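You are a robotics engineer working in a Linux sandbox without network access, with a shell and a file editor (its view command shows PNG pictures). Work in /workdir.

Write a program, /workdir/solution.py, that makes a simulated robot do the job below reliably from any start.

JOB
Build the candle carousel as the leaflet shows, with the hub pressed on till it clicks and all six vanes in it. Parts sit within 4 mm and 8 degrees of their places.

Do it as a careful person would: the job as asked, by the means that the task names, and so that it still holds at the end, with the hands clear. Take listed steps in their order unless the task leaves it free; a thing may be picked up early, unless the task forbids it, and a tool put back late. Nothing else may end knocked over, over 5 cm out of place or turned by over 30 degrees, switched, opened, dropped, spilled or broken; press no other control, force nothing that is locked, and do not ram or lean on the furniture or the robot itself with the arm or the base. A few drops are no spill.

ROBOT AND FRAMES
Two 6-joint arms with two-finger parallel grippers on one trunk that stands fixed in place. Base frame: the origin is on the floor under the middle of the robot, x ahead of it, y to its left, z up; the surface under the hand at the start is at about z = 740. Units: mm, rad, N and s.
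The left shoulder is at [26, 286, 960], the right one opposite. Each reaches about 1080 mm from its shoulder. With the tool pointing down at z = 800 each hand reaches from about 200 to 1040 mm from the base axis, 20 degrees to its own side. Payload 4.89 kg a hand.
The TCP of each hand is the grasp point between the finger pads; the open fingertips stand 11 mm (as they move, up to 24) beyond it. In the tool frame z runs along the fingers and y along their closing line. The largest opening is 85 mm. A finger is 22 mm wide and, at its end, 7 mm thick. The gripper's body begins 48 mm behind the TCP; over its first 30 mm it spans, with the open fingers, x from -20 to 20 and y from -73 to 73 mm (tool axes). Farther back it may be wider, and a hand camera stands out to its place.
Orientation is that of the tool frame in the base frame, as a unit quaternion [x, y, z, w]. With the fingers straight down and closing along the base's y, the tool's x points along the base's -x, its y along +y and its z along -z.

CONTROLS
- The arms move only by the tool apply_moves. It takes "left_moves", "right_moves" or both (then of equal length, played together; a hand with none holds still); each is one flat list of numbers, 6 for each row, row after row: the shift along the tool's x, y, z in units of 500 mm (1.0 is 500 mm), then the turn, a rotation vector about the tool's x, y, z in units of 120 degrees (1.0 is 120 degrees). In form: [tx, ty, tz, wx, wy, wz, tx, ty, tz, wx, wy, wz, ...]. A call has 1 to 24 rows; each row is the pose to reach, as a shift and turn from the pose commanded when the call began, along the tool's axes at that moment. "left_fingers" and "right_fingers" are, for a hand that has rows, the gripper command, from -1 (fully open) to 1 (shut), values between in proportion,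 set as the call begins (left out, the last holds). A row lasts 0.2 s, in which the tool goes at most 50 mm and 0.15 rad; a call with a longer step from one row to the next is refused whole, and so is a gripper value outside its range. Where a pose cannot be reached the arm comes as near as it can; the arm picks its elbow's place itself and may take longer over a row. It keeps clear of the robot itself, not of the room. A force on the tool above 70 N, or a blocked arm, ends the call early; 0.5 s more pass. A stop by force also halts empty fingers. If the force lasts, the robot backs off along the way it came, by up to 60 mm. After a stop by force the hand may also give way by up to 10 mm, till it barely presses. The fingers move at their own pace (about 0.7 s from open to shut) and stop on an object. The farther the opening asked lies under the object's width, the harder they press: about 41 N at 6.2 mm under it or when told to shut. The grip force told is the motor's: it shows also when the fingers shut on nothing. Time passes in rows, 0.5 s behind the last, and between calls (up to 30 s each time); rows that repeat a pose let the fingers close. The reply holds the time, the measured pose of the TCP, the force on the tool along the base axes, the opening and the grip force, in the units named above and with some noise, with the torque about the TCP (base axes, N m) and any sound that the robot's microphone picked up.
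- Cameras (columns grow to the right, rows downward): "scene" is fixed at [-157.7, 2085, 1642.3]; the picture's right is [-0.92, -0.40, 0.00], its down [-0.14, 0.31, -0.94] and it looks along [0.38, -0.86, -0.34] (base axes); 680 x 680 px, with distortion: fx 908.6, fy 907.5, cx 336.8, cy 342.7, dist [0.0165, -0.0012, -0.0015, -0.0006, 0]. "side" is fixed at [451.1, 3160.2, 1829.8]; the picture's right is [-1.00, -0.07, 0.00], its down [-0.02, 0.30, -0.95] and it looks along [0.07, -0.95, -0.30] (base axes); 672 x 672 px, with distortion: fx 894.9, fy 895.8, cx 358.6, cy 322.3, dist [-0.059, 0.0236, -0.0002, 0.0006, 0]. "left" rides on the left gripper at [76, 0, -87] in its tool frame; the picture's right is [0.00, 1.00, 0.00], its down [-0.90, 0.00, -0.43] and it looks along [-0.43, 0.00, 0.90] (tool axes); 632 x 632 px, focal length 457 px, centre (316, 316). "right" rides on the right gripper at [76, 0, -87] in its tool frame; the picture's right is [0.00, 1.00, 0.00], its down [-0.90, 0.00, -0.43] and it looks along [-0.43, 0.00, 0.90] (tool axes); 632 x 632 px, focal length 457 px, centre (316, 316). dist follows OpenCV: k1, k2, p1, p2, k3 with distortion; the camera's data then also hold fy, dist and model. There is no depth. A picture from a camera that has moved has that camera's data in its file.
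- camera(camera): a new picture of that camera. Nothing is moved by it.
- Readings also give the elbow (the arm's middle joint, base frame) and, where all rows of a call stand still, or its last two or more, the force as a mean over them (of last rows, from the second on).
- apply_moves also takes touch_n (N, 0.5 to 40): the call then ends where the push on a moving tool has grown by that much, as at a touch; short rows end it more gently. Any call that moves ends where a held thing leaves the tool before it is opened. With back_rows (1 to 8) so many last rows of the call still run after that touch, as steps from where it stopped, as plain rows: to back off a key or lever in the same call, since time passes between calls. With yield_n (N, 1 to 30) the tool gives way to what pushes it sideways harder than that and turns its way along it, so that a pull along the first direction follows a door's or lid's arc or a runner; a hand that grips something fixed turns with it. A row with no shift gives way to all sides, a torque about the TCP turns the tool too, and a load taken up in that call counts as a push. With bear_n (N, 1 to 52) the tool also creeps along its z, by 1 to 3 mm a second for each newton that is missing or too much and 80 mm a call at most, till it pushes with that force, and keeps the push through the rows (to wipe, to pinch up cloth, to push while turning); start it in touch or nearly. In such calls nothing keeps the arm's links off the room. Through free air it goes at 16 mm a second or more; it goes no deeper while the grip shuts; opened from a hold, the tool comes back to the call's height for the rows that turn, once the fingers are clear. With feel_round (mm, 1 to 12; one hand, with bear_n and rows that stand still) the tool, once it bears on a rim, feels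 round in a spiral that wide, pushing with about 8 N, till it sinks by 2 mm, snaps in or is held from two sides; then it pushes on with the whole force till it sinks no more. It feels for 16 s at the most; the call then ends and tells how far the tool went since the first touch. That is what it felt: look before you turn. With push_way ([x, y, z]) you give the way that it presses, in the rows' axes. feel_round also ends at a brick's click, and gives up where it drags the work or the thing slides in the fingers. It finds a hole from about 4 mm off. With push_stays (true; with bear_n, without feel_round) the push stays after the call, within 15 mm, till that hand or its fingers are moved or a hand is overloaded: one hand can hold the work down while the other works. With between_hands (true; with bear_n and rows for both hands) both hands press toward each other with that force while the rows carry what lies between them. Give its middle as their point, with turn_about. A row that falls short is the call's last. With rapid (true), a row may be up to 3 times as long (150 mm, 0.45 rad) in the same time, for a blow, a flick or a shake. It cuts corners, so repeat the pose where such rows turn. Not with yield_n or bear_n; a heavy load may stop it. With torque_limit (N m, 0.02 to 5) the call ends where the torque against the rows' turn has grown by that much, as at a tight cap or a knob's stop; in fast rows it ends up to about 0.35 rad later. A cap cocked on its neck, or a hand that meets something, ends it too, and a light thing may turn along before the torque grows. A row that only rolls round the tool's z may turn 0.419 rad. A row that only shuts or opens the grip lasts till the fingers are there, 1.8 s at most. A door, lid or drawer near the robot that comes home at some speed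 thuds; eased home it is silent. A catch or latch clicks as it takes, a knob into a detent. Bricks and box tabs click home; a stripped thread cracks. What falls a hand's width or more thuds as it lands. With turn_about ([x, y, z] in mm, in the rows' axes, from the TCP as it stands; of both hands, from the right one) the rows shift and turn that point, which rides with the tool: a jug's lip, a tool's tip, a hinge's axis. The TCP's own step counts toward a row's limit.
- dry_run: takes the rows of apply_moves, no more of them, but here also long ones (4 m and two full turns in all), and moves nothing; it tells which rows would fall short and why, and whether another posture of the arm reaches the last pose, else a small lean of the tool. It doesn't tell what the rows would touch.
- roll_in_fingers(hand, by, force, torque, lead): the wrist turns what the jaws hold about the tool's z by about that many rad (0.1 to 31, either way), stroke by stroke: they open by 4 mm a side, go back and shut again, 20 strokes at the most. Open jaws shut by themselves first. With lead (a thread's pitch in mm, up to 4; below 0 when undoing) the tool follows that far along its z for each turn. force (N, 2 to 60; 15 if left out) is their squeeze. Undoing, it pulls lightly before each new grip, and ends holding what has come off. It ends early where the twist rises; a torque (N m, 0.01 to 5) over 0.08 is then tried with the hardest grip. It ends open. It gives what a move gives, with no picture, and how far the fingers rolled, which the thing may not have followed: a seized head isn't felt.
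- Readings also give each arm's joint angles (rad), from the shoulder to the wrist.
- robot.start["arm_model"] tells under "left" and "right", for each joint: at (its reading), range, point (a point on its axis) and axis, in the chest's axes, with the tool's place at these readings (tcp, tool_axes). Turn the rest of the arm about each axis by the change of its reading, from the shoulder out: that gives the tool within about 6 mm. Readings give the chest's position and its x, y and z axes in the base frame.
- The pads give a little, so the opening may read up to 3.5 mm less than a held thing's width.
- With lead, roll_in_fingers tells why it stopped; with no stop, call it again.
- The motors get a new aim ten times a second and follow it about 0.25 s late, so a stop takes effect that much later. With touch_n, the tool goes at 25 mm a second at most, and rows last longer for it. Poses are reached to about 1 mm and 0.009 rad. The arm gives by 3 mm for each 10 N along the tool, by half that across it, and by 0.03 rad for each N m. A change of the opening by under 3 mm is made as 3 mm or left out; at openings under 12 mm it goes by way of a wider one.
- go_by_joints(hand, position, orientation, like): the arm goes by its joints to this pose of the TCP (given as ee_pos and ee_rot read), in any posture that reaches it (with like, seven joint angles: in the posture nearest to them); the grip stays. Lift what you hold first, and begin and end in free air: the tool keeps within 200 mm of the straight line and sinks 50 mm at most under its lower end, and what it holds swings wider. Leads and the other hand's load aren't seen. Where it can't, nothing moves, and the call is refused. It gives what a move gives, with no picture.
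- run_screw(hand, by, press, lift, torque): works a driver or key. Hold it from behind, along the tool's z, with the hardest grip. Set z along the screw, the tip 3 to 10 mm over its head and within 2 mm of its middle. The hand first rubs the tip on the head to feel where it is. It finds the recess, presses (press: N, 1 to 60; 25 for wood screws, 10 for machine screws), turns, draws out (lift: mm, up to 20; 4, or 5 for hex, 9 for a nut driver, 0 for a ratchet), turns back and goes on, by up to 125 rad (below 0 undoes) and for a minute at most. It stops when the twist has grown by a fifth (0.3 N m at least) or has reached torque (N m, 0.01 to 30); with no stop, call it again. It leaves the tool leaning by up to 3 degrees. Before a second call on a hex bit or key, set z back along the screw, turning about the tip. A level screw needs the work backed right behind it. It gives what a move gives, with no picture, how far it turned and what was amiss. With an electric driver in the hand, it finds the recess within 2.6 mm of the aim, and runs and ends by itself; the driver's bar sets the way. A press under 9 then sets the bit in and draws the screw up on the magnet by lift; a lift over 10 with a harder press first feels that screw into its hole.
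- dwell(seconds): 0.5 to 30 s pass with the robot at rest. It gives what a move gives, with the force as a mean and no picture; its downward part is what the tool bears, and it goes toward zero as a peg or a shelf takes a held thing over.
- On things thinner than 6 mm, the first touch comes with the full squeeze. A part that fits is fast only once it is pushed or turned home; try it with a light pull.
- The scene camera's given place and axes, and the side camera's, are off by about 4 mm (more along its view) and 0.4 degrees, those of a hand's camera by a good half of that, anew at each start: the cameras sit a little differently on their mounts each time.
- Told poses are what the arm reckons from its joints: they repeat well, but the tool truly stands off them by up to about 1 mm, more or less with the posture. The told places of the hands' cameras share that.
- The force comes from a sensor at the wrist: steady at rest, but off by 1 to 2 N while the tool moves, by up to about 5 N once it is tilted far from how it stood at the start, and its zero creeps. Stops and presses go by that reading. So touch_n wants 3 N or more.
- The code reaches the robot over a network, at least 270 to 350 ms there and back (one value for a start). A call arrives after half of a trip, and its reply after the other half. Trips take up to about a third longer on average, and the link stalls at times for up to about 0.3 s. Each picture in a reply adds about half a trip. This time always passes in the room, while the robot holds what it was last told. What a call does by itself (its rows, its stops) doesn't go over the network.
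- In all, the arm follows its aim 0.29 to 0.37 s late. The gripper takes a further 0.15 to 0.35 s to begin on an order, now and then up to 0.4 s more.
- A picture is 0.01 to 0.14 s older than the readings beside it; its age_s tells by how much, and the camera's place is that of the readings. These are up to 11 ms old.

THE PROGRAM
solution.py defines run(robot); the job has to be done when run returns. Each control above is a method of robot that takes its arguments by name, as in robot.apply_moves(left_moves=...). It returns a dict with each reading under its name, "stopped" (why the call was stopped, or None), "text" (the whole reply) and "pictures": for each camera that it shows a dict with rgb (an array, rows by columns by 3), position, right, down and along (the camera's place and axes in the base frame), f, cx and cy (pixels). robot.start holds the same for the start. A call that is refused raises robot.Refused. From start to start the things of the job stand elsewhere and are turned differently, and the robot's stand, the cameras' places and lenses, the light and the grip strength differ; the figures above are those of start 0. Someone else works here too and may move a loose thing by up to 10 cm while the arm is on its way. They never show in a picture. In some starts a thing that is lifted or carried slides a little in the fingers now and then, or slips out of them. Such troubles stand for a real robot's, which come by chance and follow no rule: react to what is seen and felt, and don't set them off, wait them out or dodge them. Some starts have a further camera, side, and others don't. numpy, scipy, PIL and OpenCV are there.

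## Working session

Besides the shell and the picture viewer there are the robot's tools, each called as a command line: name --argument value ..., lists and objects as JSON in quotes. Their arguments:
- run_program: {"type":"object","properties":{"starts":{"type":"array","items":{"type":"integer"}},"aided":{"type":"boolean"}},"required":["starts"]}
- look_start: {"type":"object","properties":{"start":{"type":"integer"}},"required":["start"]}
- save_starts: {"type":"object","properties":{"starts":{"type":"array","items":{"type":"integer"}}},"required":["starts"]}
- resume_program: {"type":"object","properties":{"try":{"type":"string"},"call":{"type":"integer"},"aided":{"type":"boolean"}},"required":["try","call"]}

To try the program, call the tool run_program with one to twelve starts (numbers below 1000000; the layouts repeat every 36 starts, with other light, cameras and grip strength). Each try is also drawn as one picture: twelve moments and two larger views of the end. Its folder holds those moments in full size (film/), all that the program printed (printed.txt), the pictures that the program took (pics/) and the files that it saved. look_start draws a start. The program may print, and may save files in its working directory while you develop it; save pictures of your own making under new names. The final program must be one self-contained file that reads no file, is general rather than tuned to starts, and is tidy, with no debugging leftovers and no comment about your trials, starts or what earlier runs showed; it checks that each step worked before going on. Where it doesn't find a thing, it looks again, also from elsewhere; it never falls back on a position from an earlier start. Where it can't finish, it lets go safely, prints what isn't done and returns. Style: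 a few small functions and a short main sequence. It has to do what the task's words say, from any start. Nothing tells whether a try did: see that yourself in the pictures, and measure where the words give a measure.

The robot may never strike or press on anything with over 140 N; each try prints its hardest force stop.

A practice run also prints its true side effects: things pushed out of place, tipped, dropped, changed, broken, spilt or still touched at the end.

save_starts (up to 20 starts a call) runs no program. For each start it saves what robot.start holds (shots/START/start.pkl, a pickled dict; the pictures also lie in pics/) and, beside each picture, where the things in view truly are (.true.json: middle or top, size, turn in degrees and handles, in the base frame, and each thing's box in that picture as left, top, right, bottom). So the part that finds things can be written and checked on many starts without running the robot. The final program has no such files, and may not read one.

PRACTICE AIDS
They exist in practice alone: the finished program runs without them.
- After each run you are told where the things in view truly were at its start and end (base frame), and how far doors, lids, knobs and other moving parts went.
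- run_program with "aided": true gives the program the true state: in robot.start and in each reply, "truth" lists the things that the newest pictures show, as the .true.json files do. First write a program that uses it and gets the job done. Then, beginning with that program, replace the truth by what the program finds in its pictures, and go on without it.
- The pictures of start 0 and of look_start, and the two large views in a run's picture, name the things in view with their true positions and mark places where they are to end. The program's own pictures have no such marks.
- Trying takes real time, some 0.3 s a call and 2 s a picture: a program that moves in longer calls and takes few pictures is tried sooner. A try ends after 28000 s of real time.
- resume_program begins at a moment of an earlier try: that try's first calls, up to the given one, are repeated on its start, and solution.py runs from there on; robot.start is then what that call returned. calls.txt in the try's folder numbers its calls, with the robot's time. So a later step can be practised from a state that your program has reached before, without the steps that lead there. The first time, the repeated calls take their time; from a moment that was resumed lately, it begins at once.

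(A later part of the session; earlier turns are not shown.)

```bash
cd /workdir && cat wrap.py dev_solution.py ed.py lg.py st.py fits.py t_sim.py build.sh; ls runs/015_start4 | tr '\n' ' ' | head -c 3000
```

```text
"""Development wrapper: logs, overlays, checkpoints."""
import os,sys,pickle,time,glob,json,traceback
G={}
exec(open('/workdir/dev.py').read(),G)
np=G['np'];show=G['show'];inv=G['inv'];untwist=G['untwist']
S=dict(calls=0,clock=0,n=0,bench=None,drawn=[])
OPT=json.load(open('/workdir/opt.json')) if os.path.exists('/workdir/opt.json') else {}
F=open('log.txt','w') if os.path.basename(os.getcwd())!='workdir' else sys.stdout
def log(*a): print(f"[{S['calls']} {S['clock']:.0f}s]",*a,file=F,flush=True)
def fmt(v,n=1): return '('+' '.join(f'{x:.{n}f}' for x in v)+')'
class Proxy:
    def __init__(s,r): s.r=r;s.start=r.start;s.Refused=r.Refused
    def __getattr__(s,name):
        f=getattr(s.r,name)
        def call(**k):
            r=f(**k);S['calls']+=1;S['clock']=r.get('clock',S['clock'])
            if name!='camera':
                sides=[x for x in ('left','right') if x+'_moves' in k]
                o={a:(round(b,2) if isinstance(b,float) else b) for a,b in k.items() if not a.endswith('moves') and a!='push_way'}
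                extra=[l for l in r['text'].split('\n') if not l.startswith(('left_','right_','clock','chest','time','stops so far','head pan')) and 'joints allow' not in l]
                log('  ',name if name!='apply_moves' else 'mv',''.join(x[0] for x in sides),len(k[sides[0]+'_moves'])//6 if sides else '',o or '',*[fmt(r[x+'_ee_pos'])+' F'+fmt(r[x+'_force'])+f" gap {r[x+'_finger_gap']}" for x in sides[:1]],'STOP' if r['stopped'] else '',' | '.join(extra).replace('the force on the tool changed by as much as was asked; the commanded pose now lies on the row\'s line, as far along as the tool got','touch')[:400])
            return r
        return call
def hook(name,before=None,after=None):
    f=G[name]
    def g(*a,**k):
        x=before(*a,**k) if before else None
        r=f(*a,**k)
        if after: after(r,x,*a,**k)
        return r
    G[name]=g
def settled(r,old,thing,views,others,spread,frame=None,reach=12):
    if len(views)>2 or S.get('quiet'): return
    fr=G['pose'](thing.centre) if frame is None else frame
    d=untwist(inv(fr)@thing.at@inv(old)@fr)*[1,1,1,57.3,57.3,57.3]
    S['n']+=1
    log(f"  fit#{S['n']}",thing.kind,f'{thing.match:.2f}','' if r else 'LOW','d',fmt(d),'at',fmt(show(thing.at)))
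    if OPT.get('draw',1):
        try: G['cv2'].imwrite(f"fit{S['n']:03d}.jpg",G['draw'](views[0],[thing],1.0,others=others+[thing],box=(0,0,632,632))[:,:,::-1])
        except Exception as e: log('draw',e)
_co=G['check_on']
def check_on(b,t,view,spread,frame=None):
    old=t.at.copy();S['quiet']=1
    try: _co(b,t,view,spread,frame)
    finally: S['quiet']=0;settled(t.match>G['KINDS'][t.kind].least,old,t,[view],b.around(view.hand,t),spread,frame)
G['check_on']=check_on
_ml=G['measure_load']
def measure_load(b,view):
    p=view.hand.load;old=p.at.copy();S['quiet']=1;t0=time.process_time()
    try: _ml(b,view)
    finally:
        S['quiet']=0;o=b.around(view.hand,p);keep=p.at.copy()
        p.match=G['fit'](p,[view],o,(.01,.01,.01,.01,.01,.01),reach=3)*G['colour_share'](p,[view],o);p.at=keep
        settled(p.match>.3,old,p,[view],o,None,view.hand.at@G['shift'](z=14))
G['measure_load']=measure_load
def dump(b):
    T=b.things;ix=lambda h:None if h is None else T.index(h) if h in T else h.side if hasattr(h,'side') else None
    return dict(things=[(t.kind,t.local if ix(t.holder) is not None else t.at,ix(t.holder),t.done) for t in T],mounts=[h.mount_error for h in b.hands],clicked=b.clicked)
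def restore(b,d):
    b.things[:]=[G['Thing'](k,l) for k,l,h,done in d['things']]
    for t,(k,l,h,done) in zip(b.things,d['things']): t.holder=None if h is None else b.things[h];t.done=done
    for h,m in zip(b.hands,d['mounts']): h.mount_error=m
    b.clicked=d.get('clicked',any(t.kind=='hub' and t.done for t in b.things))
def checkpoint(b,kinds,*a):
    S['bench']=b;log('== install',kinds);pickle.dump(dump(b),open(f"state{S['calls']+S.get('base',0)}.pkl",'wb'))
    if kinds[0]==OPT.get('stop'): raise SystemExit
hook('install',checkpoint)
def planned(r,t0,part,*a):
    gn=lambda g:f"w{g.width} {fmt(show(g.tool),0)}"
    log('plan',part.kind,fmt(show(part.at)),f'{time.process_time()-t0:.1f}s',*([f"{x.hand.side} {gn(x.grip)} cost {x.cost:.1f};" for x in r[:2]] if r else ['NONE']))
hook('plan_direct',lambda *a:time.process_time(),planned);hook('plan_hand_over',lambda *a:time.process_time(),planned)
def bearings(r,x,b,*a): log('found',len(b.things),'done',sum(t.done for t in b.things),[(t.kind,fmt(show(t.at),0),round(t.match,2)) for t in b.things if x and not any(t is u for u in x)],[k for k in G['KINDS'] if len(G['of_kind'](b.things,k))<G['KINDS'][k].count],*[fmt(untwist(h.mount_error)*[1,1,1,1e3,1e3,1e3]) for h in b.hands])
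hook('look_around',lambda b,*a:list(b.things),bearings)
def surveyed(views,x,b,v):
    pickle.dump((dump(b),[(u.hand.side,dict(rgb=u.rgb,position=u.told[:3,3],right=u.told[:3,0],down=u.told[:3,1],along=u.told[:3,2],f=u.focal,cx=u.middle[0]+.5,cy=u.middle[1]+.5),u.gap) for u in views]),open(f"survey{S['calls']+S.get('base',0)}.pkl",'wb'))
hook('survey',None,surveyed)
hook('turn_hub',lambda b,v,r,d:log('== turn',d,r.hand.side))
_play=G['Bench'].play
def play(b,paths,*a,**k):
    r=_play(b,paths,*a,**k)
    if len(paths)==1 and not r:
        (h,p),=paths.items();log('     err',fmt((h.at-p[-1])[:3,3],2),fmt(untwist(h.at@inv(p[-1]))[3:]*57.3,2))
    return r
G['Bench'].play=play
_T=G['Trouble'].__init__
def trouble(s,*a):
    Exception.__init__(s,*a);log('TROUBLE',*a);S['troubles']=S.get('troubles',0)+1
    if S['troubles']>OPT.get('troubles',99): print('TROUBLE',*a);raise SystemExit
G['Trouble'].__init__=trouble
def run(robot):
    t0=time.time()
    if OPT.get('resume'):
        robot.start=robot.dwell(seconds=0.5)
        S['base']=int(OPT['resume'].split('state')[1][:-4])+1
        la=G['look_around'];G['look_around']=lambda b,v:la(b,v) if v else restore(b,pickle.load(open(OPT['resume'],'rb')))
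    try: G['run'](Proxy(robot))
    except SystemExit: pass
    except G['Trouble'] as e: print('TROUBLE',e)
    except Exception: log(traceback.format_exc());print(traceback.format_exc()[-600:])
    b=S['bench']
    if b: print('done',sum(t.done for t in b.things),'real',round(time.time()-t0))
import sys; sys.path.insert(0,'/workdir')
from wrap import run
def sub(f,a,b):
    f=f if '.' in f else __import__('glob').glob(f'/workdir/src/{f}_*.py')[0]
    s=open(f).read();assert s.count(a)==1,(f,a,s.count(a));open(f,'w').write(s.replace(a,b))
def between(f,a,b,new):
    f=f if '.' in f else __import__('glob').glob(f'/workdir/src/{f}_*.py')[0]
    s=open(f).read();i=s.index(a);j=s.index(b,i) if b else len(s);open(f,'w').write(s[:i]+new+s[j:])
import sys,re
"""lg.py RUN [before] [after] [pattern]: log lines around troubles"""
L=[re.sub(r"'(left|right)_fingers'","f",l.rstrip()).replace("'touch_n'","t").replace('    ',' ').replace('stopped in row','row').replace(' (right hand)','').replace(' (left hand)','') for l in map(lambda l:re.sub(r"head pan, tilt: \[.*?\]( \| )?","",l),open(f'/workdir/runs/{sys.argv[1]}/log.txt'))]
b,a=(int(x) for x in (sys.argv[2:4] or (6,1)));pat=sys.argv[4] if len(sys.argv)>4 else 'TROUBLE|Error'
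hit=[i for i,l in enumerate(L) if re.search(pat,l)];last=-1
for i in sorted({j for i in hit for j in range(max(i-b,0),min(i+a+1,len(L)))}):
    if i!=last+1: print('..')
    print(L[i][:230]);last=i
"""st.py RUN...: per part: in-hand fit changes, landing, final fit"""
import sys,re,numpy as np
V=lambda s:np.array(list(map(float,s.split())))
for r in sys.argv[1:]:
    L=open(f'/workdir/runs/{r}/log.txt').read().split('== install')[1:];print(r)
    for blk in L:
        m=re.findall(r'plan (\w+) .*?s (\w)\w+ w(\d+) \(\S+ \S+ \S+ \S+ (\S+)',blk)
        if not m: continue
        kind=m[-1][0];blk=blk.split('TROUBLE')[0]
        F=re.findall(rf'fit#(\d+) {kind} (\S+) \w* d \((.*?)\) at \((.*?)\)',blk)
        if len(F)<3: print(' ',kind,'-');continue
        D=np.array([V(f[2]) for f in F[1:-1]])
        print(f"  {kind[:4]} {m[-1][1]} p{m[-1][3]:>3} n{len(F)} #{F[0][0]} m{min(float(f[1]) for f in F[1:-1]):.2f} 1st",D[0][[0,2,4]],'rest',D[1:].sum(0)[[0,2,4]].round(1),'end',F[-1][1],V(F[-1][2])[:3],V(F[-1][3])[2],'press'*blk.count('bear_n'))
import sys,cv2,numpy as np
from dev import sheet
r=sys.argv[1];z=float(sys.argv[2])
ims=[]
for a in sys.argv[3:]:
    n,*box=a.split(':');im=cv2.imread(f'runs/{r}/fit{int(n):03d}.jpg')[:,:,::-1]
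    if box: x0,y0,x1,y1=map(int,box[0].split(','));im=im[y0:y1,x0:x1]
    im=cv2.resize(im,None,fx=z,fy=z,interpolation=cv2.INTER_AREA if z<1 else cv2.INTER_CUBIC).copy();cv2.putText(im,n,(5,20),0,.7,(255,255,0),2);ims.append(im)
sheet(ims,width=1800)
"""Offline kinematic run of the whole sequence: no vision, all moves succeed. Prints plans and tight spots on the routes."""
from dev import *
import sys
import dev;G=vars(dev)
class Fake(Bench):
    def __init__(s,things):
        s.hands=[Hand(n) for n in SIDES];s.things=things;s.t=0;s.out=[]
        for h in s.hands: h.at=h.downward(720,480,1085,90);h.gap=85
    def play(s,paths,gap=None,**o):
        for h,p in paths.items():
            for a,b in zip([h.at]+p,p):
                m=untwist(inv(a)@b)
                if norm(m[:3])>49.9 or norm(m[3:])>.149: s.out.append(f'LONGROW{norm(m[:3]):.0f}/{norm(m[3:]):.2f}')
            if min(slack(h.posture(a)) for a in p)<-3: s.out.append(f'LIMIT{min(slack(h.posture(a)) for a in p):.0f}')
            if gap is not None: h.gap=min(gap,85) or s.width
            if s.travelling:
                room=Room(s.around(h,h.load));q=[x for a,b in zip([h.at]+p,p) for x in line(a,b,15)]
                c=min(room.clearance(h,a,h.gap) for a in q)
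                l=min(room.distance(h.load.shape,a@h.load.local,10) for a in q) if h.load else 10
                if min(c,l)<3: s.out.append(f'TIGHT({h.load.kind if h.load else "-"} {c:.0f} {l:.0f})')
            h.at=p[-1]
        s.t+=.2*len(p)+.9
        if o.get('step')==2.5 or o.get('touch_n')==4: pass
    def look(s,h): return h
    travelling=False
def wrapf(name,f):
    old=G[name];G[name]=lambda *a,**k:f(old,*a,**k)
def trav(old,b,*a):
    b.travelling=True;old(b,*a);b.travelling=False
wrapf('travel',trav)
def gr(old,b,part,reach,*a): b.width=reach.grip.width;return old(b,part,reach,*a)
wrapf('grasp',gr)
def check_on(*a): pass

def measure_load(*a): pass
def lower_in(b,reach,nudge):
    reach.hand.at=seating(reach);b.t+=8
    g=reach.grip;c=reach.cost
    if c>9 or reach.hand.load.kind=='vane': b.out.append(f"{reach.hand.load.kind[:2]}{reach.hand.side[0].upper()}{round(np.degrees(np.arctan2(g.tool[2,0],-g.tool[2,2])))}:{c:.0f}")
    return True
G.update(check_on=check_on,measure_load=measure_load,lower_in=lower_in)
def ho(old,b,part,plan): b.out.append(f'H{plan.pick.grip.width}:{plan.pick.cost:.0f}>');old(b,part,plan)
wrapf('hand_over',ho)
def th(old,b,v,r,d): b.out.append(f'TURN{d}{r.hand.side[0]}:{r.cost:.0f}');old(b,v,r,d)
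wrapf('turn_hub',th)
def sd(old,b,hand):
    b.out.append('SETDOWN');places=spare_places(hand.load.kind,b.around(hand,hand.load));park(b,b.other(hand))
    r=carry(b,hand,places)
    if r: hand.at=shift(z=-10)@seating(r)
    else: b.out.append('NOWAY');hand.at=shift(*(places[0].local-hand.load.at)[:2,3],0)@hand.at;hand.at=shift(z=TABLE-hand.load.points[:,2].min())@hand.at
    let_go(b,hand)
wrapf('set_down',sd)
def load(s):
    T=[Thing(k,a) for k,a,h in pickle.load(open(f'/workdir/v/layout{s}.pkl','rb'))]
    for t in T: put_on_table(t)
    return T
if __name__=='__main__':
  for s in map(int,sys.argv[1:]):
    b=Fake(load(s));t0=time.time()
    try:
        G['draw_base_nearer'](b)
        for kinds in STEPS:
            for i in range(30):
                if missing(b,kinds):
                    try: G['install'](b,kinds)
                    except Trouble as e:
                        if 'open' not in str(e) or b.out.count('SETDOWN')>3: raise
                        free_hands(b)
        for h in b.hands: park(b,h)
    except Trouble as e: b.out.append(f'!!! {e} ({len(missing(b,kinds))} left)')
    pickle.dump([(t.kind,t.at,t.done) for t in b.things],open(f'v/end{s}.pkl','wb'))
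    print(s,of_kind(b.things,'base')[0].at[:2,3].round(),f'{time.time()-t0:.0f}s cpu {b.t:.0f}s',' '.join(b.out),flush=True)
#!/bin/sh
cd /workdir && cat src/[a-z]_*.py | python3 -c "import sys; print(sys.stdin.read().rstrip())" > ${1:-solution.py}
calls.txt film film.png fit001.jpg fit002.jpg fit003.jpg fit004.jpg fit005.jpg fit006.jpg fit007.jpg fit008.jpg fit009.jpg fit010.jpg fit011.jpg fit012.jpg fit013.jpg fit014.jpg fit015.jpg fit016.jpg fit017.jpg fit018.jpg fit019.jpg fit020.jpg fit021.jpg fit022.jpg fit023.jpg fit024.jpg fit025.jpg fit026.jpg fit027.jpg fit028.jpg fit029.jpg fit030.jpg fit031.jpg fit032.jpg fit033.jpg fit034.jpg fit035.jpg fit036.jpg fit037.jpg fit038.jpg fit039.jpg fit040.jpg fit041.jpg fit042.jpg fit043.jpg fit044.jpg fit045.jpg fit046.jpg fit047.jpg fit048.jpg fit049.jpg fit050.jpg fit051.jpg fit052.jpg fit053.jpg fit054.jpg fit055.jpg fit056.jpg fit057.jpg fit058.jpg fit059.jpg fit060.jpg fit061.jpg fit062.jpg fit063.jpg fit064.jpg fit065.jpg fit066.jpg fit067.jpg fit068.jpg fit069.jpg fit070.jpg fit071.jpg fit072.jpg fit073.jpg fit074.jpg fit075.jpg fit076.jpg fit077.jpg fit078.jpg fit079.jpg fit080.jpg fit081.jpg fit082.jpg fit083.jpg fit084.jpg fit085.jpg fit086.jpg fit087.jpg fit088.jpg fit089.jpg fit090.jpg log.txt pics printed.txt solution.py state278.pkl state312.pkl state366.pkl state393.pkl state411.pkl state427.pkl state461.pkl state480.pkl survey461.pkl survey480.pkl 
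```

```bash
cd /workdir && python3 lg.py 015_start4 0 200 '== install' | grep -v ' err ' | cut -c1-190 | sed -n 1,130p
```

```text
[0 0s] == install ('vane',)
[0 0s] plan vane (548.2 175.8 746.1 -80.5 -4.8 -42.1) 0.0s NONE
[0 0s] plan vane (548.2 175.8 746.1 -80.5 -4.8 -42.1) 2.0s left w27 (-11 -21 2 99 2 170) cost 2.4; right w12 (23 -0 28 180 15 -0) cost 1.8;
[1 562s] mv l 14 {f: 0.04} (538.0 183.1 825.3) F(0.0 -0.1 1.3) gap 41.1
[2 562s]   fit#1 vane 0.65  d (0.5 -0.2 0.6 -0.6 0.5 -0.1) at (548.7 175.6 746.8 -81.3 -4.8 -42.1)
[3 566s] mv l 3 {t: 5} (539.6 182.6 767.0) F(0.4 -1.0 1.4) gap 41.1
[4 568s] mv l 1 {f: 1.0} (539.6 182.7 767.2) F(0.3 -0.5 1.9) gap 27.3
[5 570s] mv l 4  (539.3 182.6 826.9) F(-0.6 -0.6 0.3) gap 27.3
[6 570s]   fit#2 vane 0.55  d (0.5 0.2 0.6 -0.5 -0.2 0.6) at (548.9 175.9 806.2 -80.5 -4.7 -42.6)
[7 575s] mv l 19  (558.9 19.3 1055.6) F(0.0 -2.0 1.1) gap 27.3
[8 575s]   fit#3 vane 0.46  d (0.1 -0.3 0.1 0.0 0.0 -0.2) at (559.4 1.2 1040.7 -40.9 -3.8 -140.9)
[9 581s] mv r 19 {f: 0.39} (566.7 -61.0 1103.5) F(0.3 0.6 -0.1) gap 26.1
[10 581s]   fit#4 vane 0.56  d (-0.2 0.4 0.3 0.1 0.3 -0.2) at (559.2 1.1 1040.5 -41.2 -3.9 -141.2)
[11 585s] mv r 2 {t: 5} (553.9 -26.7 1062.9) F(0.3 0.2 -0.4) gap 26.1
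[12 586s] mv r 1 {f: 1.0} (553.8 -28.0 1061.6) F(-0.2 -2.3 0.0) gap 12.3
[13 589s] mv l 1 {f: 0.36} (559.7 20.3 1057.4) F(0.2 -1.8 1.5) gap 27.6
[14 590s] mv l 3  (534.5 88.1 1137.6) F(0.3 -2.4 1.2) gap 27.6
[15 596s] mv l 24  (420.8 560.0 1100.1) F(0.2 -0.1 -0.1) gap 27.6
[16 597s] mv l 1  (420.9 559.9 1100.1) F(0.2 -0.2 0.3) gap 27.6
[17 597s]   fit#5 vane 0.46  d (-0.7 1.1 -0.3 1.6 2.1 -0.9) at (558.7 2.0 1040.9 -39.5 -5.2 -139.5)
[18 601s] mv r 11  (734.0 88.4 999.1) F(0.9 0.3 0.2) gap 12.0
[19 601s]   fit#6 vane 0.55  d (0.2 -1.2 0.1 0.8 0.6 0.8) at (754.0 101.6 971.7 0.3 -0.3 -148.9)
[19 601s]   fit#7 hub 0.79  d (-0.2 -0.5 0.1 -0.3 0.1 -0.1) at (769.7 113.4 914.5 -0.3 0.1 -28.0)
[20 603s] mv r 1 {t: 5} (733.1 89.4 981.7) F(0.6 0.2 0.6) gap 12.0
[21 603s]   fit#8 vane 0.64  d (0.1 0.2 0.1 -0.1 1.4 -0.4) at (752.2 103.0 953.7 0.3 -1.7 -147.4)
[21 603s]   fit#9 hub 0.67  d (-0.0 -0.0 0.0 0.1 -0.1 0.6) at (769.7 113.3 914.5 -0.3 -0.0 -27.4)
[22 606s] mv r 1 {t: 5} (732.7 89.2 978.8) F(0.9 0.3 0.3) gap 12.0 STOP row 1: touch
[23 607s] mv r 3  (733.3 88.2 999.6) F(0.5 0.4 0.2) gap 12.0
[24 607s]   fit#10 vane 0.52  d (-0.0 -0.1 -0.0 0.1 -1.6 0.4) at (753.3 102.0 972.5 0.4 0.6 -147.8)
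[25 610s] mv r 6  (733.1 89.3 998.5) F(0.1 -0.1 0.4) gap 12.0
[26 610s]   fit#11 vane 0.51  d (-0.1 0.0 -0.0 -0.2 -0.2 0.0) at (752.5 103.2 971.1 -0.1 -0.2 -147.3)
[26 610s]   fit#12 hub 0.81  d (-0.0 -0.1 0.1 -0.1 0.1 -0.5) at (769.6 113.3 914.6 -0.4 0.1 -27.9)
[27 612s] mv r 1 {t: 5} (733.7 89.7 982.4) F(0.6 0.4 0.6) gap 12.0
[28 612s]   fit#13 vane 0.55  d (0.0 -0.1 0.0 0.1 0.1 0.1) at (753.3 102.9 954.8 0.0 -0.3 -147.9)
[28 612s]   fit#14 hub 0.68  d (0.2 -0.2 -0.0 0.2 -0.2 0.8) at (769.6 113.0 914.6 -0.1 -0.1 -27.1)
[29 614s] mv r 1 {t: 5} (732.9 88.0 976.9) F(0.5 0.2 0.5) gap 12.0
[30 614s]   fit#15 vane 0.56  d (0.1 0.2 0.0 0.1 1.8 -0.5) at (752.2 101.9 949.2 0.4 -1.6 -146.8)
[30 614s]   fit#16 hub 0.72  d (-0.6 0.7 0.0 -0.2 -0.2 -0.1) at (769.4 113.9 914.6 -0.3 -0.3 -27.2)
[31 617s] mv r 9 {t: 5} (733.0 88.9 963.9) F(0.5 0.5 0.9) gap 12.0 STOP row 9: touch
[32 619s] mv r 1 {f: 0.39} (733.0 88.8 963.9) F(0.6 0.9 0.2) gap 26.1
[33 620s] mv r 2  (732.5 88.4 1024.0) F(0.5 0.4 -0.2) gap 26.1
[34 620s]   fit#17 hub 0.89  d (0.6 -0.2 0.1 0.3 0.2 -0.7) at (769.8 113.4 914.7 -0.0 -0.1 -27.9)
[34 620s]   fit#18 vane 0.81  d (-0.9 -0.7 -0.8 0.4 -1.6 0.1) at (751.9 102.2 933.2 0.6 1.5 -147.9)
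[34 620s] == install ('vane',)
[34 620s] plan vane (611.9 -29.0 746.3 -81.0 -4.7 133.2) 0.0s NONE
[34 620s] plan vane (611.9 -29.0 746.3 -81.0 -4.7 133.2) 2.0s right w8 (0 -22 -12 -180 -81 90) cost 5.8; left w12 (18 0 31 180 0 180) cost 1.0;
[35 626s] mv r 12 {f: 0.48} (624.4 -19.9 826.1) F(0.3 0.2 -0.1) gap 21.9
[36 626s]   fit#19 vane 0.76  d (-0.3 0.1 -0.0 1.5 -0.4 0.3) at (611.9 -28.5 745.6 -82.3 -5.5 133.7)
[37 630s] mv r 3 {t: 5} (624.7 -19.9 766.7) F(0.1 0.0 0.5) gap 21.9
[38 632s] mv r 1 {f: 1.0} (624.7 -19.9 766.8) F(0.3 0.1 0.5) gap 8.1
[39 634s] mv r 3  (624.6 -19.9 826.2) F(0.2 0.3 -0.1) gap 8.1
[40 634s]   fit#20 vane 0.67  d (-0.4 0.3 -0.2 0.2 -2.1 -0.1) at (612.2 -28.0 805.6 -84.5 -5.2 133.9)
[41 640s] mv r 24  (659.2 -225.7 1045.2) F(0.8 1.0 -0.4) gap 8.1
[42 640s]   fit#21 vane 0.67  d (-0.0 0.1 -0.0 0.9 2.8 0.1) at (659.3 -200.7 1041.0 -37.6 0.8 0.2)
[43 647s] mv l 24 {f: 0.39} (692.0 -106.7 1113.9) F(0.7 -1.0 -0.3) gap 27.6
[44 649s] mv l 4 {f: 0.39} (677.5 -147.8 1109.3) F(0.9 -1.5 0.3) gap 27.6
[45 649s]   fit#22 vane 0.65  d (1.4 0.9 0.3 1.0 -0.8 0.0) at (661.2 -200.2 1040.8 -36.6 -0.1 0.3)
[46 652s] mv l 2 {t: 5} (678.2 -181.4 1065.9) F(0.0 -1.2 0.4) gap 27.6
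[47 654s] mv l 1 {f: 1.0} (678.1 -181.3 1066.0) F(0.3 -0.4 0.5) gap 12.0
[48 656s] mv r 1 {f: 0.48} (659.2 -225.6 1045.4) F(0.5 1.2 -0.1) gap 21.9
[49 657s] mv r 3  (658.5 -300.0 1125.7) F(0.3 0.9 0.0) gap 21.9
[50 662s] mv r 19  (420.9 -560.1 1100.2) F(0.7 0.4 -0.3) gap 21.9
[51 662s]   fit#23 vane 0.61  d (-0.0 -0.8 -0.0 -0.3 0.7 0.3) at (660.9 -200.3 1041.4 -36.2 0.2 -0.1)
[52 666s] mv l 12  (804.6 96.0 1004.1) F(0.3 0.0 0.1) gap 12.0
[53 666s]   fit#24 vane 0.58  d (0.1 0.0 0.1 0.1 -0.1 0.1) at (788.9 104.0 972.7 0.0 -0.3 -28.3)
[53 666s]   fit#25 hub 0.74  d (-0.2 0.1 -0.1 0.1 0.1 0.1) at (769.7 113.6 914.6 0.1 -0.0 -27.8)
[54 668s] mv l 1 {t: 5} (803.2 96.6 985.7) F(0.3 -0.3 0.8) gap 12.0
[55 668s]   fit#26 vane 0.62  d (0.0 -0.0 0.0 0.1 0.1 0.2) at (787.8 104.9 954.4 -0.1 -0.2 -28.0)
[55 668s]   fit#27 hub 0.72  d (0.3 0.5 0.0 -0.0 0.1 -0.0) at (770.2 113.9 914.7 0.0 0.0 -27.8)
[56 670s] mv l 1 {t: 5} (803.7 95.4 980.7) F(0.7 -0.5 0.3) gap 12.0
[57 670s]   fit#28 vane 0.62  d (0.0 -0.0 0.0 -0.0 0.1 0.0) at (787.6 104.1 949.8 -0.0 0.6 -28.0)
[57 670s]   fit#29 hub 0.69  d (-0.2 -0.1 -0.1 -0.1 0.1 -0.0) at (769.9 113.9 914.6 -0.1 0.1 -27.9)
[58 672s] mv l 9 {t: 5} (803.5 95.6 976.2) F(0.7 0.3 1.3) gap 12.0 STOP row 5: touch
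[59 674s] mv l 3  (803.7 96.0 1003.1) F(0.4 0.0 -0.1) gap 12.0
[60 674s]   fit#30 vane 0.59  d (-0.1 0.0 -0.0 0.0 0.3 -0.1) at (787.4 104.0 971.9 -0.2 0.6 -27.5)
[61 677s] mv l 6  (802.9 96.8 1002.8) F(0.0 0.4 0.6) gap 12.0
[62 677s]   fit#31 vane 0.58  d (0.0 0.0 0.0 0.0 0.1 -0.0) at (787.0 104.9 971.5 0.0 0.1 -27.9)
[62 677s]   fit#32 hub 0.74  d (-0.1 -0.3 -0.1 -0.0 -0.1 -0.1) at (769.7 113.7 914.5 -0.1 0.0 -27.9)
[63 679s] mv l 1 {t: 5} (803.5 95.8 985.8) F(0.0 -0.2 0.5) gap 12.0
[64 679s]   fit#33 vane 0.63  d (-0.0 -0.0 -0.0 -0.1 0.0 0.0) at (787.6 104.1 954.5 0.1 0.1 -27.9)
[64 679s]   fit#34 hub 0.74  d (-0.1 0.0 -0.0 0.2 0.0 0.1) at (769.6 113.7 914.5 0.1 0.0 -27.8)
[65 681s] mv l 1 {t: 5} (803.6 95.8 980.9) F(0.0 -0.3 0.5) gap 12.0
[66 681s]   fit#35 vane 0.60  d (0.0 -0.0 0.0 0.0 0.0 0.0) at (787.7 104.0 949.9 0.1 0.1 -27.9)
[66 681s]   fit#36 hub 0.73  d (0.2 -0.1 -0.1 -0.1 0.0 -0.0) at (769.7 113.5 914.5 0.1 0.1 -27.8)
[67 683s] mv l 9 {t: 5} (803.6 96.4 976.4) F(0.4 -0.1 0.1) gap 12.0 STOP row 5: touch
[68 685s] mv l 3  (803.4 96.4 1002.9) F(0.4 -0.8 -0.5) gap 12.0
[69 685s]   fit#37 vane 0.56  d (0.0 0.0 0.0 0.0 -0.0 -0.0) at (787.8 104.7 971.5 0.1 0.1 -27.9)
[70 688s] mv l 6  (802.6 96.3 1002.9) F(0.2 0.1 0.2) gap 12.0
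[71 688s]   fit#38 vane 0.57  d (0.0 0.0 0.0 0.0 -0.0 -0.0) at (786.8 104.3 971.1 0.1 -0.0 -27.4)
[71 688s]   fit#39 hub 0.73  d (-0.0 0.3 -0.1 -0.0 -0.1 0.1) at (769.8 113.8 914.3 0.1 -0.0 -27.7)
[72 690s] mv l 1 {t: 5} (802.8 96.3 985.9) F(0.5 0.3 0.4) gap 12.0
[73 690s]   fit#40 vane 0.61  d (-0.0 -0.0 -0.0 -0.1 0.1 0.0) at (787.0 104.5 954.8 0.1 0.1 -27.9)
[73 690s]   fit#41 hub 0.71  d (0.2 0.1 0.1 -0.0 0.1 -0.0) at (770.0 113.8 914.4 0.1 0.1 -27.7)
[74 692s] mv l 1 {t: 5} (802.4 97.3 980.1) F(0.5 0.2 0.5) gap 12.0
[75 692s]   fit#42 vane 0.61  d (-0.1 0.0 -0.0 -0.0 0.1 -0.0) at (786.4 105.3 949.2 0.2 0.2 -27.4)
[75 692s]   fit#43 hub 0.75  d (-0.1 -0.1 0.1 0.1 -0.1 0.1) at (769.9 113.8 914.5 0.2 0.0 -27.6)
[76 694s] mv l 8 {t: 5} (802.8 96.2 976.6) F(0.4 -0.1 1.6) gap 12.0 STOP row 4: touch
[77 695s] mv l 3  (802.5 97.1 1002.9) F(0.6 0.3 -0.1) gap 12.0
[78 695s]   fit#44 vane 0.58  d (0.0 0.0 0.0 0.1 -0.0 0.0) at (786.7 105.4 971.8 0.1 0.2 -27.4)
[79 698s] mv l 6  (803.5 96.3 1002.8) F(0.0 0.4 0.2) gap 12.0
[80 698s]   fit#45 vane 0.57  d (-0.0 0.0 -0.0 0.0 -0.0 0.0) at (788.0 104.3 971.2 0.1 -0.1 -27.9)
[80 698s]   fit#46 hub 0.76  d (0.3 0.1 -0.0 -0.1 0.0 -0.0) at (770.1 113.7 914.5 0.1 0.1 -27.6)
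[81 700s] mv l 1 {t: 5} (804.0 95.5 986.4) F(0.7 0.4 0.4) gap 12.0
[82 700s]   fit#47 vane 0.60  d (0.0 -0.0 0.0 -0.1 0.1 -0.0) at (788.1 103.5 955.2 0.2 -0.0 -27.4)
[82 700s]   fit#48 hub 0.74  d (-0.1 -0.3 0.0 -0.2 -0.1 -0.1) at (769.9 113.6 914.5 -0.1 -0.0 -27.7)
[83 702s] mv l 1 {t: 5} (804.8 96.1 980.1) F(0.4 -0.2 0.4) gap 12.0
[84 702s]   fit#49 vane 0.58  d (0.0 -0.0 0.0 -0.1 -0.1 0.1) at (788.6 103.8 948.8 -0.2 -0.1 -27.8)
[84 702s]   fit#50 hub 0.72  d (-0.2 -0.0 0.1 0.1 0.2 0.1) at (769.7 113.7 914.6 0.0 0.1 -27.6)
[85 705s] mv l 8 {t: 5} (804.9 95.9 962.7) F(0.5 -0.2 4.1) gap 12.0
[86 707s] mv l 1 {f: 0.39} (804.6 95.8 960.8) F(0.2 0.4 0.6) gap 26.1
[87 708s] mv l 2  (804.8 96.0 1020.5) F(0.9 0.2 0.0) gap 26.1
[88 708s]   fit#51 hub 0.72  d (-0.1 -0.0 0.1 -0.2 0.0 -0.0) at (769.6 113.7 914.7 -0.1 0.1 -27.6)
[88 708s]   fit#52 vane 0.64  d (0.2 0.2 -1.4 1.7 1.8 -0.0) at (787.6 104.7 933.3 0.6 2.6 -27.6)
[88 708s] == install ('vane',)
[88 708s] plan vane (545.7 598.6 747.1 -80.5 -4.9 -5.9) 0.0s NONE
[88 708s] plan vane (545.7 598.6 747.1 -80.5 -4.9 -5.9) 1.4s left w27 (-7 -23 -1 90 0 180) cost 1.8; right w12 (23 -0 28 180 15 -0) cost 4.7;
[89 716s] mv l 21 {f: 0.04} (535.1 593.5 828.1) F(0.1 0.4 0.3) gap 40.8
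[90 716s]   fit#53 vane 0.72  d (0.5 -0.1 -0.7 -0.2 0.1 -0.0) at (546.2 598.5 746.5 -80.7 -4.8 -5.9)
[91 720s] mv l 3 {t: 5} (537.4 594.3 768.1) F(0.2 0.3 0.6) gap 40.8
[92 722s] mv l 1 {f: 1.0} (537.4 594.3 768.2) F(0.3 -0.1 0.7) gap 26.7
[93 724s] mv l 4  (537.1 594.3 828.1) F(0.3 0.6 0.0) gap 26.7
[94 724s]   fit#54 vane 0.50  d (-0.1 0.1 -0.1 0.2 1.5 0.4) at (546.0 599.0 806.5 -80.7 -3.2 -6.1)
[95 730s] mv l 24  (562.0 19.2 1055.5) F(0.6 -1.7 1.7) gap 26.7
[96 730s]   fit#55 vane 0.62  d (0.1 -0.1 0.1 0.2 -0.7 -0.1) at (561.9 0.1 1042.0 -46.0 -11.3 -149.4)
[97 736s] mv r 18 {f: 0.39} (568.6 -62.9 1104.5) F(0.1 0.5 -0.7) gap 26.1
[98 736s]   fit#56 vane 0.74  d (-0.3 1.0 0.8 -0.1 0.6 -0.8) at (561.8 0.3 1041.8 -46.3 -11.8 -150.2)
[99 739s] mv r 2 {t: 5} (556.4 -26.8 1064.7) F(0.3 0.1 -0.3) gap 26.1
[100 741s] mv r 1 {f: 1.0} (556.5 -26.8 1064.9) F(0.2 -0.1 -0.1) gap 12.0
[101 743s] mv l 1 {f: 0.04} (562.1 19.3 1055.4) F(0.9 -2.1 1.1) gap 40.8
[102 744s] mv l 3  (537.7 94.8 1132.2) F(0.5 -2.4 0.7) gap 40.8
```

View /workdir/runs/015_start4/film.png

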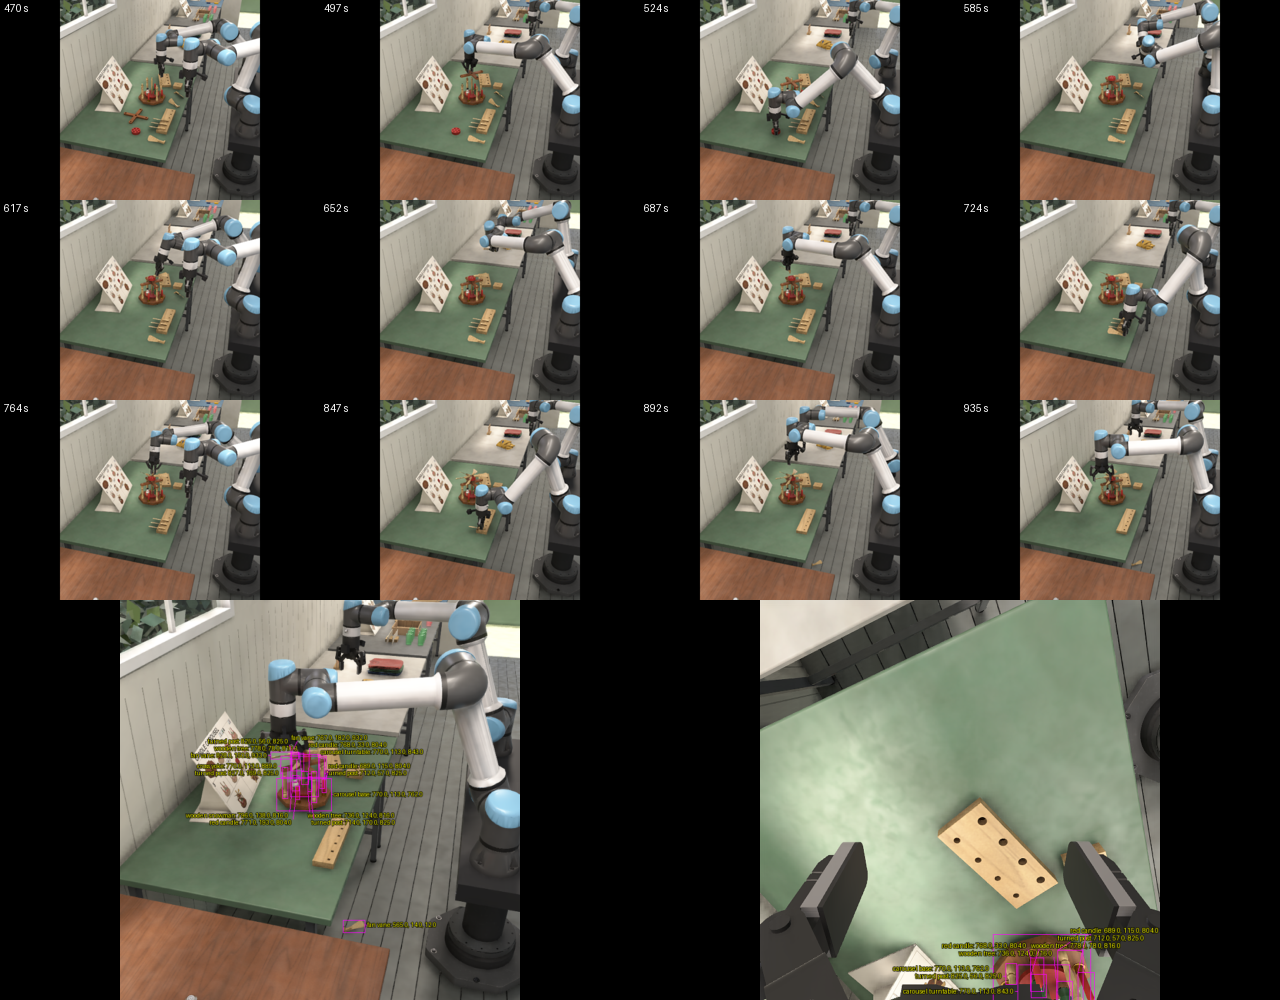

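```bash
cd /workdir && python3 lg.py 015_start4 22 22 'TROUBLE' | grep -v ' err ' | cut -c1-200 | sed -n 1,60p
```

```text
..
[148 834s] mv l 2  (800.9 133.9 1023.2) F(-0.1 0.2 0.0) gap 26.1
[149 834s]   fit#84 hub 0.72  d (0.2 -0.4 0.0 -0.0 -0.1 0.0) at (770.3 113.5 914.7 -0.4 -0.2 -27.8)
[149 834s]   fit#85 vane 0.53  d (-2.6 -0.9 0.1 0.2 -0.9 0.6) at (784.9 123.0 932.0 -0.6 -0.6 32.8)
[149 834s] == install ('vane',)
[149 834s] plan vane (570.3 496.1 762.2 -5.1 -0.9 0.0) 0.3s left w12 (18 -0 31 180 0 -0) cost 5.4; left w12 (18 -0 31 180 0 -0) cost 3.7;
[150 840s] mv l 24 {f: 0.39} (587.0 498.6 894.5) F(0.4 0.0 0.4) gap 26.1
[151 842s] mv l 1 {f: 0.39} (587.3 498.5 853.4) F(-0.1 0.8 0.0) gap 26.1
[152 842s]   fit#86 vane 0.61  d (-0.1 0.9 -0.3 -0.2 -0.3 0.2) at (570.2 496.9 761.7 -5.3 -1.2 0.3)
[153 846s] mv l 3 {t: 5} (587.7 498.9 792.8) F(0.7 -0.6 1.0) gap 26.1
[154 847s] mv l 1 {f: 1.0} (587.6 498.9 792.8) F(0.6 -0.5 1.2) gap 12.0
[155 849s] mv l 4  (587.3 498.8 853.1) F(0.5 -0.1 -0.2) gap 12.0
[156 849s]   fit#87 vane 0.60  d (-0.1 -0.6 -0.1 1.2 -0.6 0.0) at (569.8 497.2 821.8 -4.2 -0.4 -0.0)
[157 856s] mv l 24  (722.5 264.3 1042.2) F(0.2 0.4 -0.2) gap 12.0
[158 859s] mv l 11  (737.1 131.6 1002.2) F(0.0 0.3 -0.2) gap 12.0
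[159 859s]   fit#88 vane 0.66  d (-0.0 0.2 -0.0 0.4 0.3 -0.0) at (751.9 124.2 971.6 0.9 -0.2 152.2)
[159 859s] TROUBLE the hub is not where it was
[159 859s]   fit#89 hub 0.27 LOW d (-0.7 -0.1 -0.0 0.2 0.0 1.0) at (769.6 113.7 914.6 -0.2 -0.1 -26.8)
[160 859s]   fit#90 vane 0.67  d (-0.0 0.0 -0.0 0.1 0.1 -0.0) at (751.9 124.2 971.7 1.0 -0.2 152.2)
[161 864s] mv l 12  (495.9 125.8 948.5) F(0.4 0.3 0.9) gap 12.0
[162 872s] mv l 5 {t: 4} (497.3 126.4 784.6) F(0.7 0.0 0.4) gap 12.0 STOP row 5: touch
[163 874s] mv l 1 {f: 0.39} (497.2 126.4 784.9) F(0.7 0.2 0.1) gap 26.1  heard: thud, thud
[164 875s] mv l 2  (496.7 126.5 844.7) F(0.4 0.0 0.0) gap 26.1
[165 877s] mv lr 7  (495.9 126.3 1085.5) F(0.3 0.1 -0.3) gap 26.1
[166 881s] mv lr 12 {f: -1.0, f: -1.0} (467.6 164.8 1084.9) F(0.5 -0.1 0.0) gap 84.9
[169 884s] mv lr 9 {f: -1.0, f: -1.0} (467.0 464.6 1085.3) F(0.9 -0.5 0.2) gap 84.9
[172 888s] mv lr 8 {f: -1.0, f: -1.0} (747.7 465.6 1083.4) F(0.3 0.1 0.1) gap 84.9
[175 892s] mv lr 8 {f: -1.0, f: -1.0} (745.8 164.5 1083.4) F(0.6 0.2 0.6) gap 84.9
[178 896s] mv lr 13 {f: -1.0, f: -1.0} (687.4 235.3 1085.4) F(1.6 0.2 0.5) gap 84.9
[181 900s] mv lr 7 {f: -1.0, f: -1.0} (687.5 494.3 1084.4) F(0.8 -0.6 0.1) gap 84.9
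[183 900s] found 24 done 19 [] ['vane'] (0.8 1.1 2.1 1.8 0.6 3.6) (-2.1 1.6 -2.3 1.0 -0.3 2.8)
[183 900s] == install ('vane',)
[183 900s] TROUBLE no way was found to fetch a vane
[184 910s] mv lr 2  (687.6 494.0 1084.3) F(0.9 -0.5 -0.1) gap 84.9
[185 915s] mv lr 18 {f: -1.0, f: -1.0} (502.5 128.3 1084.6) F(1.1 0.1 0.6) gap 84.9
[188 919s] mv lr 9 {f: -1.0, f: -1.0} (502.1 426.5 1083.6) F(0.7 -0.9 0.2) gap 84.9
[191 922s] mv lr 8 {f: -1.0, f: -1.0} (783.4 426.3 1085.4) F(0.6 0.0 0.1) gap 84.9
[194 926s] mv lr 8 {f: -1.0, f: -1.0} (782.7 127.1 1084.2) F(0.5 0.6 -0.3) gap 84.9
[197 931s] mv lr 13 {f: -1.0, f: -1.0} (723.2 197.0 1084.3) F(1.0 0.0 0.5) gap 84.9
[200 934s] mv lr 7 {f: -1.0, f: -1.0} (724.2 457.2 1085.6) F(1.3 0.1 0.1) gap 84.9
[202 934s] found 24 done 19 [] ['vane'] (0.8 1.1 2.1 1.8 0.6 3.6) (-2.1 1.6 -2.3 1.0 -0.3 2.8)
[202 934s] == install ('vane',)
[202 934s] TROUBLE no way was found to fetch a vane
```

```bash
cd /workdir && python3 fits.py 015_start4 0.9 89 88 85 && cat dev.py
```

```text
import glob,pickle,time
exec(''.join(open(f).read() for f in sorted(glob.glob('/workdir/src/[a-z]_*.py'))))
class FakeHand:
    def __init__(s,err=np.eye(4),gap=85): s.mount_error=err;s.gap=gap
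def draw(view,things,zoom=3,pad=25,others=None,box=None):
    P=[]
    for t in things:
        e=outline(t,view,[o for o in (others or things) if o is not t],most=3000);P.append(view.project(apply(t.at,e[0])))
    P=np.vstack(P)
    if len(P)==0: return np.zeros((10,10,3),np.uint8)
    lo=np.maximum(P.min(0)-pad,0).astype(int);hi=np.minimum(P.max(0)+pad,631).astype(int)
    if box is not None: lo,hi=np.array(box[:2]),np.array(box[2:])
    if zoom>20: zoom=zoom/max(hi-lo)
    im=cv2.resize(view.rgb[lo[1]:hi[1],lo[0]:hi[0]],None,fx=zoom,fy=zoom,interpolation=cv2.INTER_CUBIC)
    for u in (P-lo+.5)*zoom-.5: cv2.circle(im,(int(round(u[0])),int(round(u[1]))),1,(0,255,255) if zoom>1.5 else (0,0,255),-1 if zoom>1.5 else 0)
    return im
def sheet(ims,out='/workdir/v/m.png',width=1800):
    rows=[[]]
    for i in ims:
        if sum(j.shape[1]+4 for j in rows[-1])+i.shape[1]+4>width and rows[-1]: rows.append([])
        rows[-1].append(i)
    R=[]
    for r in rows:
        h=max(i.shape[0] for i in r);x=np.hstack([np.pad(i,((0,h-i.shape[0]+4),(0,4),(0,0))) for i in r]);R.append(x)
    w=max(x.shape[1] for x in R)
    cv2.imwrite(out,np.vstack([np.pad(x,((0,0),(0,w-x.shape[1]),(0,0))) for x in R])[:,:,::-1])
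def show(T): return np.r_[T[:3,3],Rotation.from_matrix(T[:3,:3]).as_euler('xyz',degrees=True)].round(2)
np.set_printoptions(suppress=True,linewidth=170)
import json
NAMES={'carousel base':'base','carousel turntable':'turntable','wooden tree':'tree','wooden snowman':'snowman','turned post':'post','red candle':'candle','cross yoke':'yoke','fan vane':'vane'}
def truth(s):
    T=[]
    for f in sorted(glob.glob(f'/workdir/shots/{s%36}/pics/*.true.json')):
        for t in json.load(open(f))['things']:
            if not any(t['centre']==u['centre'] for u in T): T.append(t)
    for t in T: t['kind']=NAMES.get(t['name'],t['name'])
    return T
def survey_views(s):
    r=pickle.load(open(sorted(glob.glob(f'/workdir/runs/00[789]_start{s}/survey.pkl'))[-1],'rb'))
    H={n:Hand(n) for n in SIDES};V=[]
    for n,p,g,a in r:
        H[n].gap=g;H[n].at=a;V.append(View(p,H[n]))
    return list(H.values()),V
def load_state(f):
    d=pickle.load(open(f,'rb'));T=[Thing(k,l) for k,l,h,done in d['things']];H=[Hand(n) for n in SIDES]
    for t,(k,l,h,done) in zip(T,d['things']): t.holder=None if h is None else T[h] if isinstance(h,int) else H[SIDES.index(h)];t.done=done
    for h,m in zip(H,d['mounts']): h.mount_error=m
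    return T,H
def load_pic(f,H,gap=85):
    p=json.load(open(f+'.json'));p['rgb']=cv2.imread(f+'.png')[:,:,::-1].copy();h=H['right' in f.split('/')[-1]];h.gap=gap
    v=View(p,h);h.at=v.told@inv(MOUNT);return v
```

View /workdir/v/m.png

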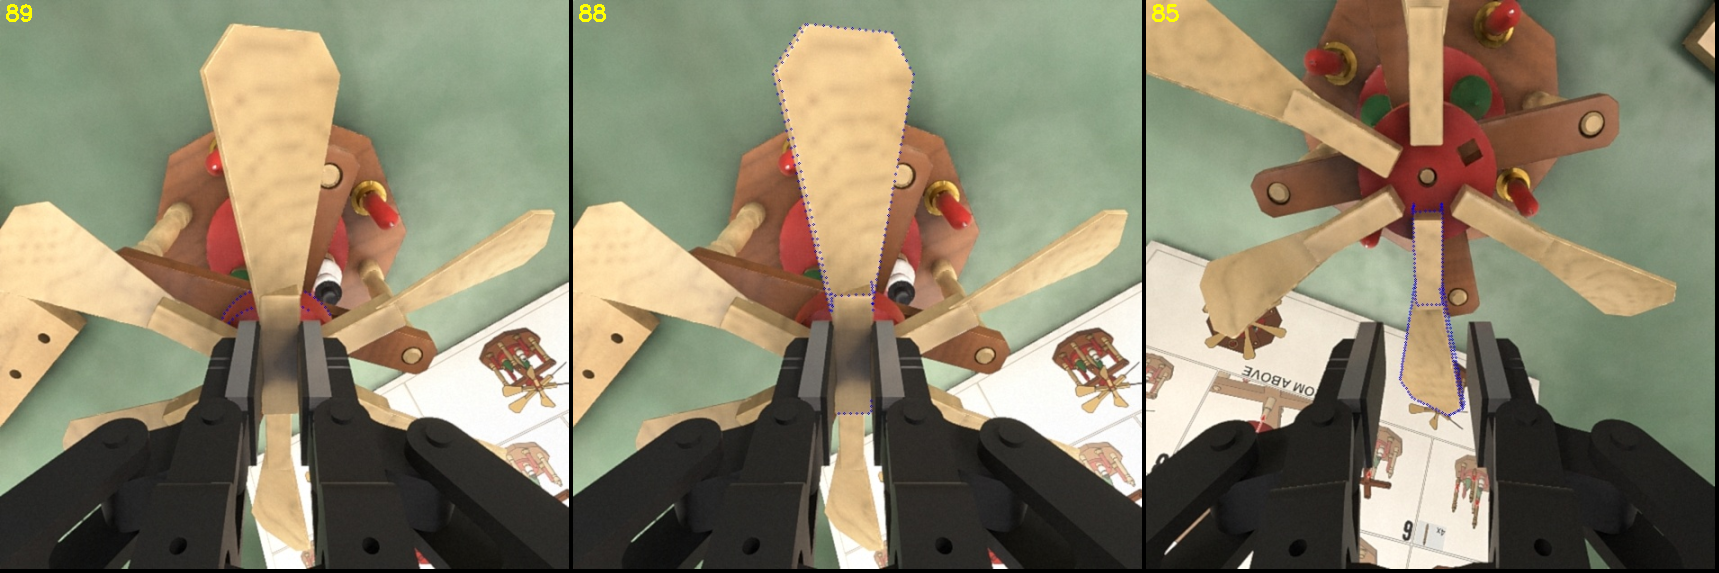

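```bash
cd /workdir && ls runs/015_start4/pics | head -5; ls runs/015_start4/pics | tail -3; sed -n 425,430p runs/015_start4/calls.txt | cut -c1-150; ls runs/013_start4/pics | head; ls runs/013_start*/state* runs/014*/state* | tr '\n' ' '; grep -c camera runs/015_start4/calls.txt;  grep -n camera runs/015_start4/calls.txt | sed -n '1p;$p'
```

```text
321_left.json
321_left.png
324_left.json
324_left.png
328_left.json
532_left.png
533_right.json
533_right.png
425 832.2 s apply_moves
426 833.6 s apply_moves
427 833.9 s camera
428 840.4 s apply_moves
429 841.6 s apply_moves
430 842.0 s camera
000_left.json
000_left.png
000_right.json
000_right.png
000_scene.json
000_scene.png
000_side.json
000_side.png
003_left.json
003_left.png
runs/013_start1/state111.pkl runs/013_start1/state126.pkl runs/013_start1/state141.pkl runs/013_start1/state156.pkl runs/013_start1/state171.pkl runs/013_start1/state186.pkl runs/013_start1/state19.pkl runs/013_start1/state201.pkl runs/013_start1/state35.pkl runs/013_start1/state51.pkl runs/013_start1/state66.pkl runs/013_start1/state81.pkl runs/013_start1/state96.pkl runs/013_start2/state115.pkl runs/013_start2/state130.pkl runs/013_start2/state145.pkl runs/013_start2/state160.pkl runs/013_start2/state176.pkl runs/013_start2/state19.pkl runs/013_start2/state191.pkl runs/013_start2/state206.pkl runs/013_start2/state221.pkl runs/013_start2/state244.pkl runs/013_start2/state302.pkl runs/013_start2/state35.pkl runs/013_start2/state51.pkl runs/013_start2/state76.pkl runs/013_start2/state92.pkl runs/013_start3/state107.pkl runs/013_start3/state123.pkl runs/013_start3/state141.pkl runs/013_start3/state19.pkl runs/013_start3/state35.pkl runs/013_start3/state71.pkl runs/013_start4/state112.pkl runs/013_start4/state127.pkl runs/013_start4/state142.pkl runs/013_start4/state157.pkl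 runs/013_start4/state175.pkl runs/013_start4/state19.pkl runs/013_start4/state191.pkl runs/013_start4/state206.pkl runs/013_start4/state221.pkl runs/013_start4/state236.pkl runs/013_start4/state257.pkl runs/013_start4/state290.pkl runs/013_start4/state35.pkl runs/013_start4/state50.pkl runs/013_start4/state67.pkl runs/013_start4/state94.pkl runs/014_start4/state237.pkl runs/014_start4/state257.pkl runs/014_start4/state277.pkl runs/014_start4/state312.pkl runs/014_start4/state373.pkl 181
3:3 4.2 s camera
480:480 935.1 s camera
```

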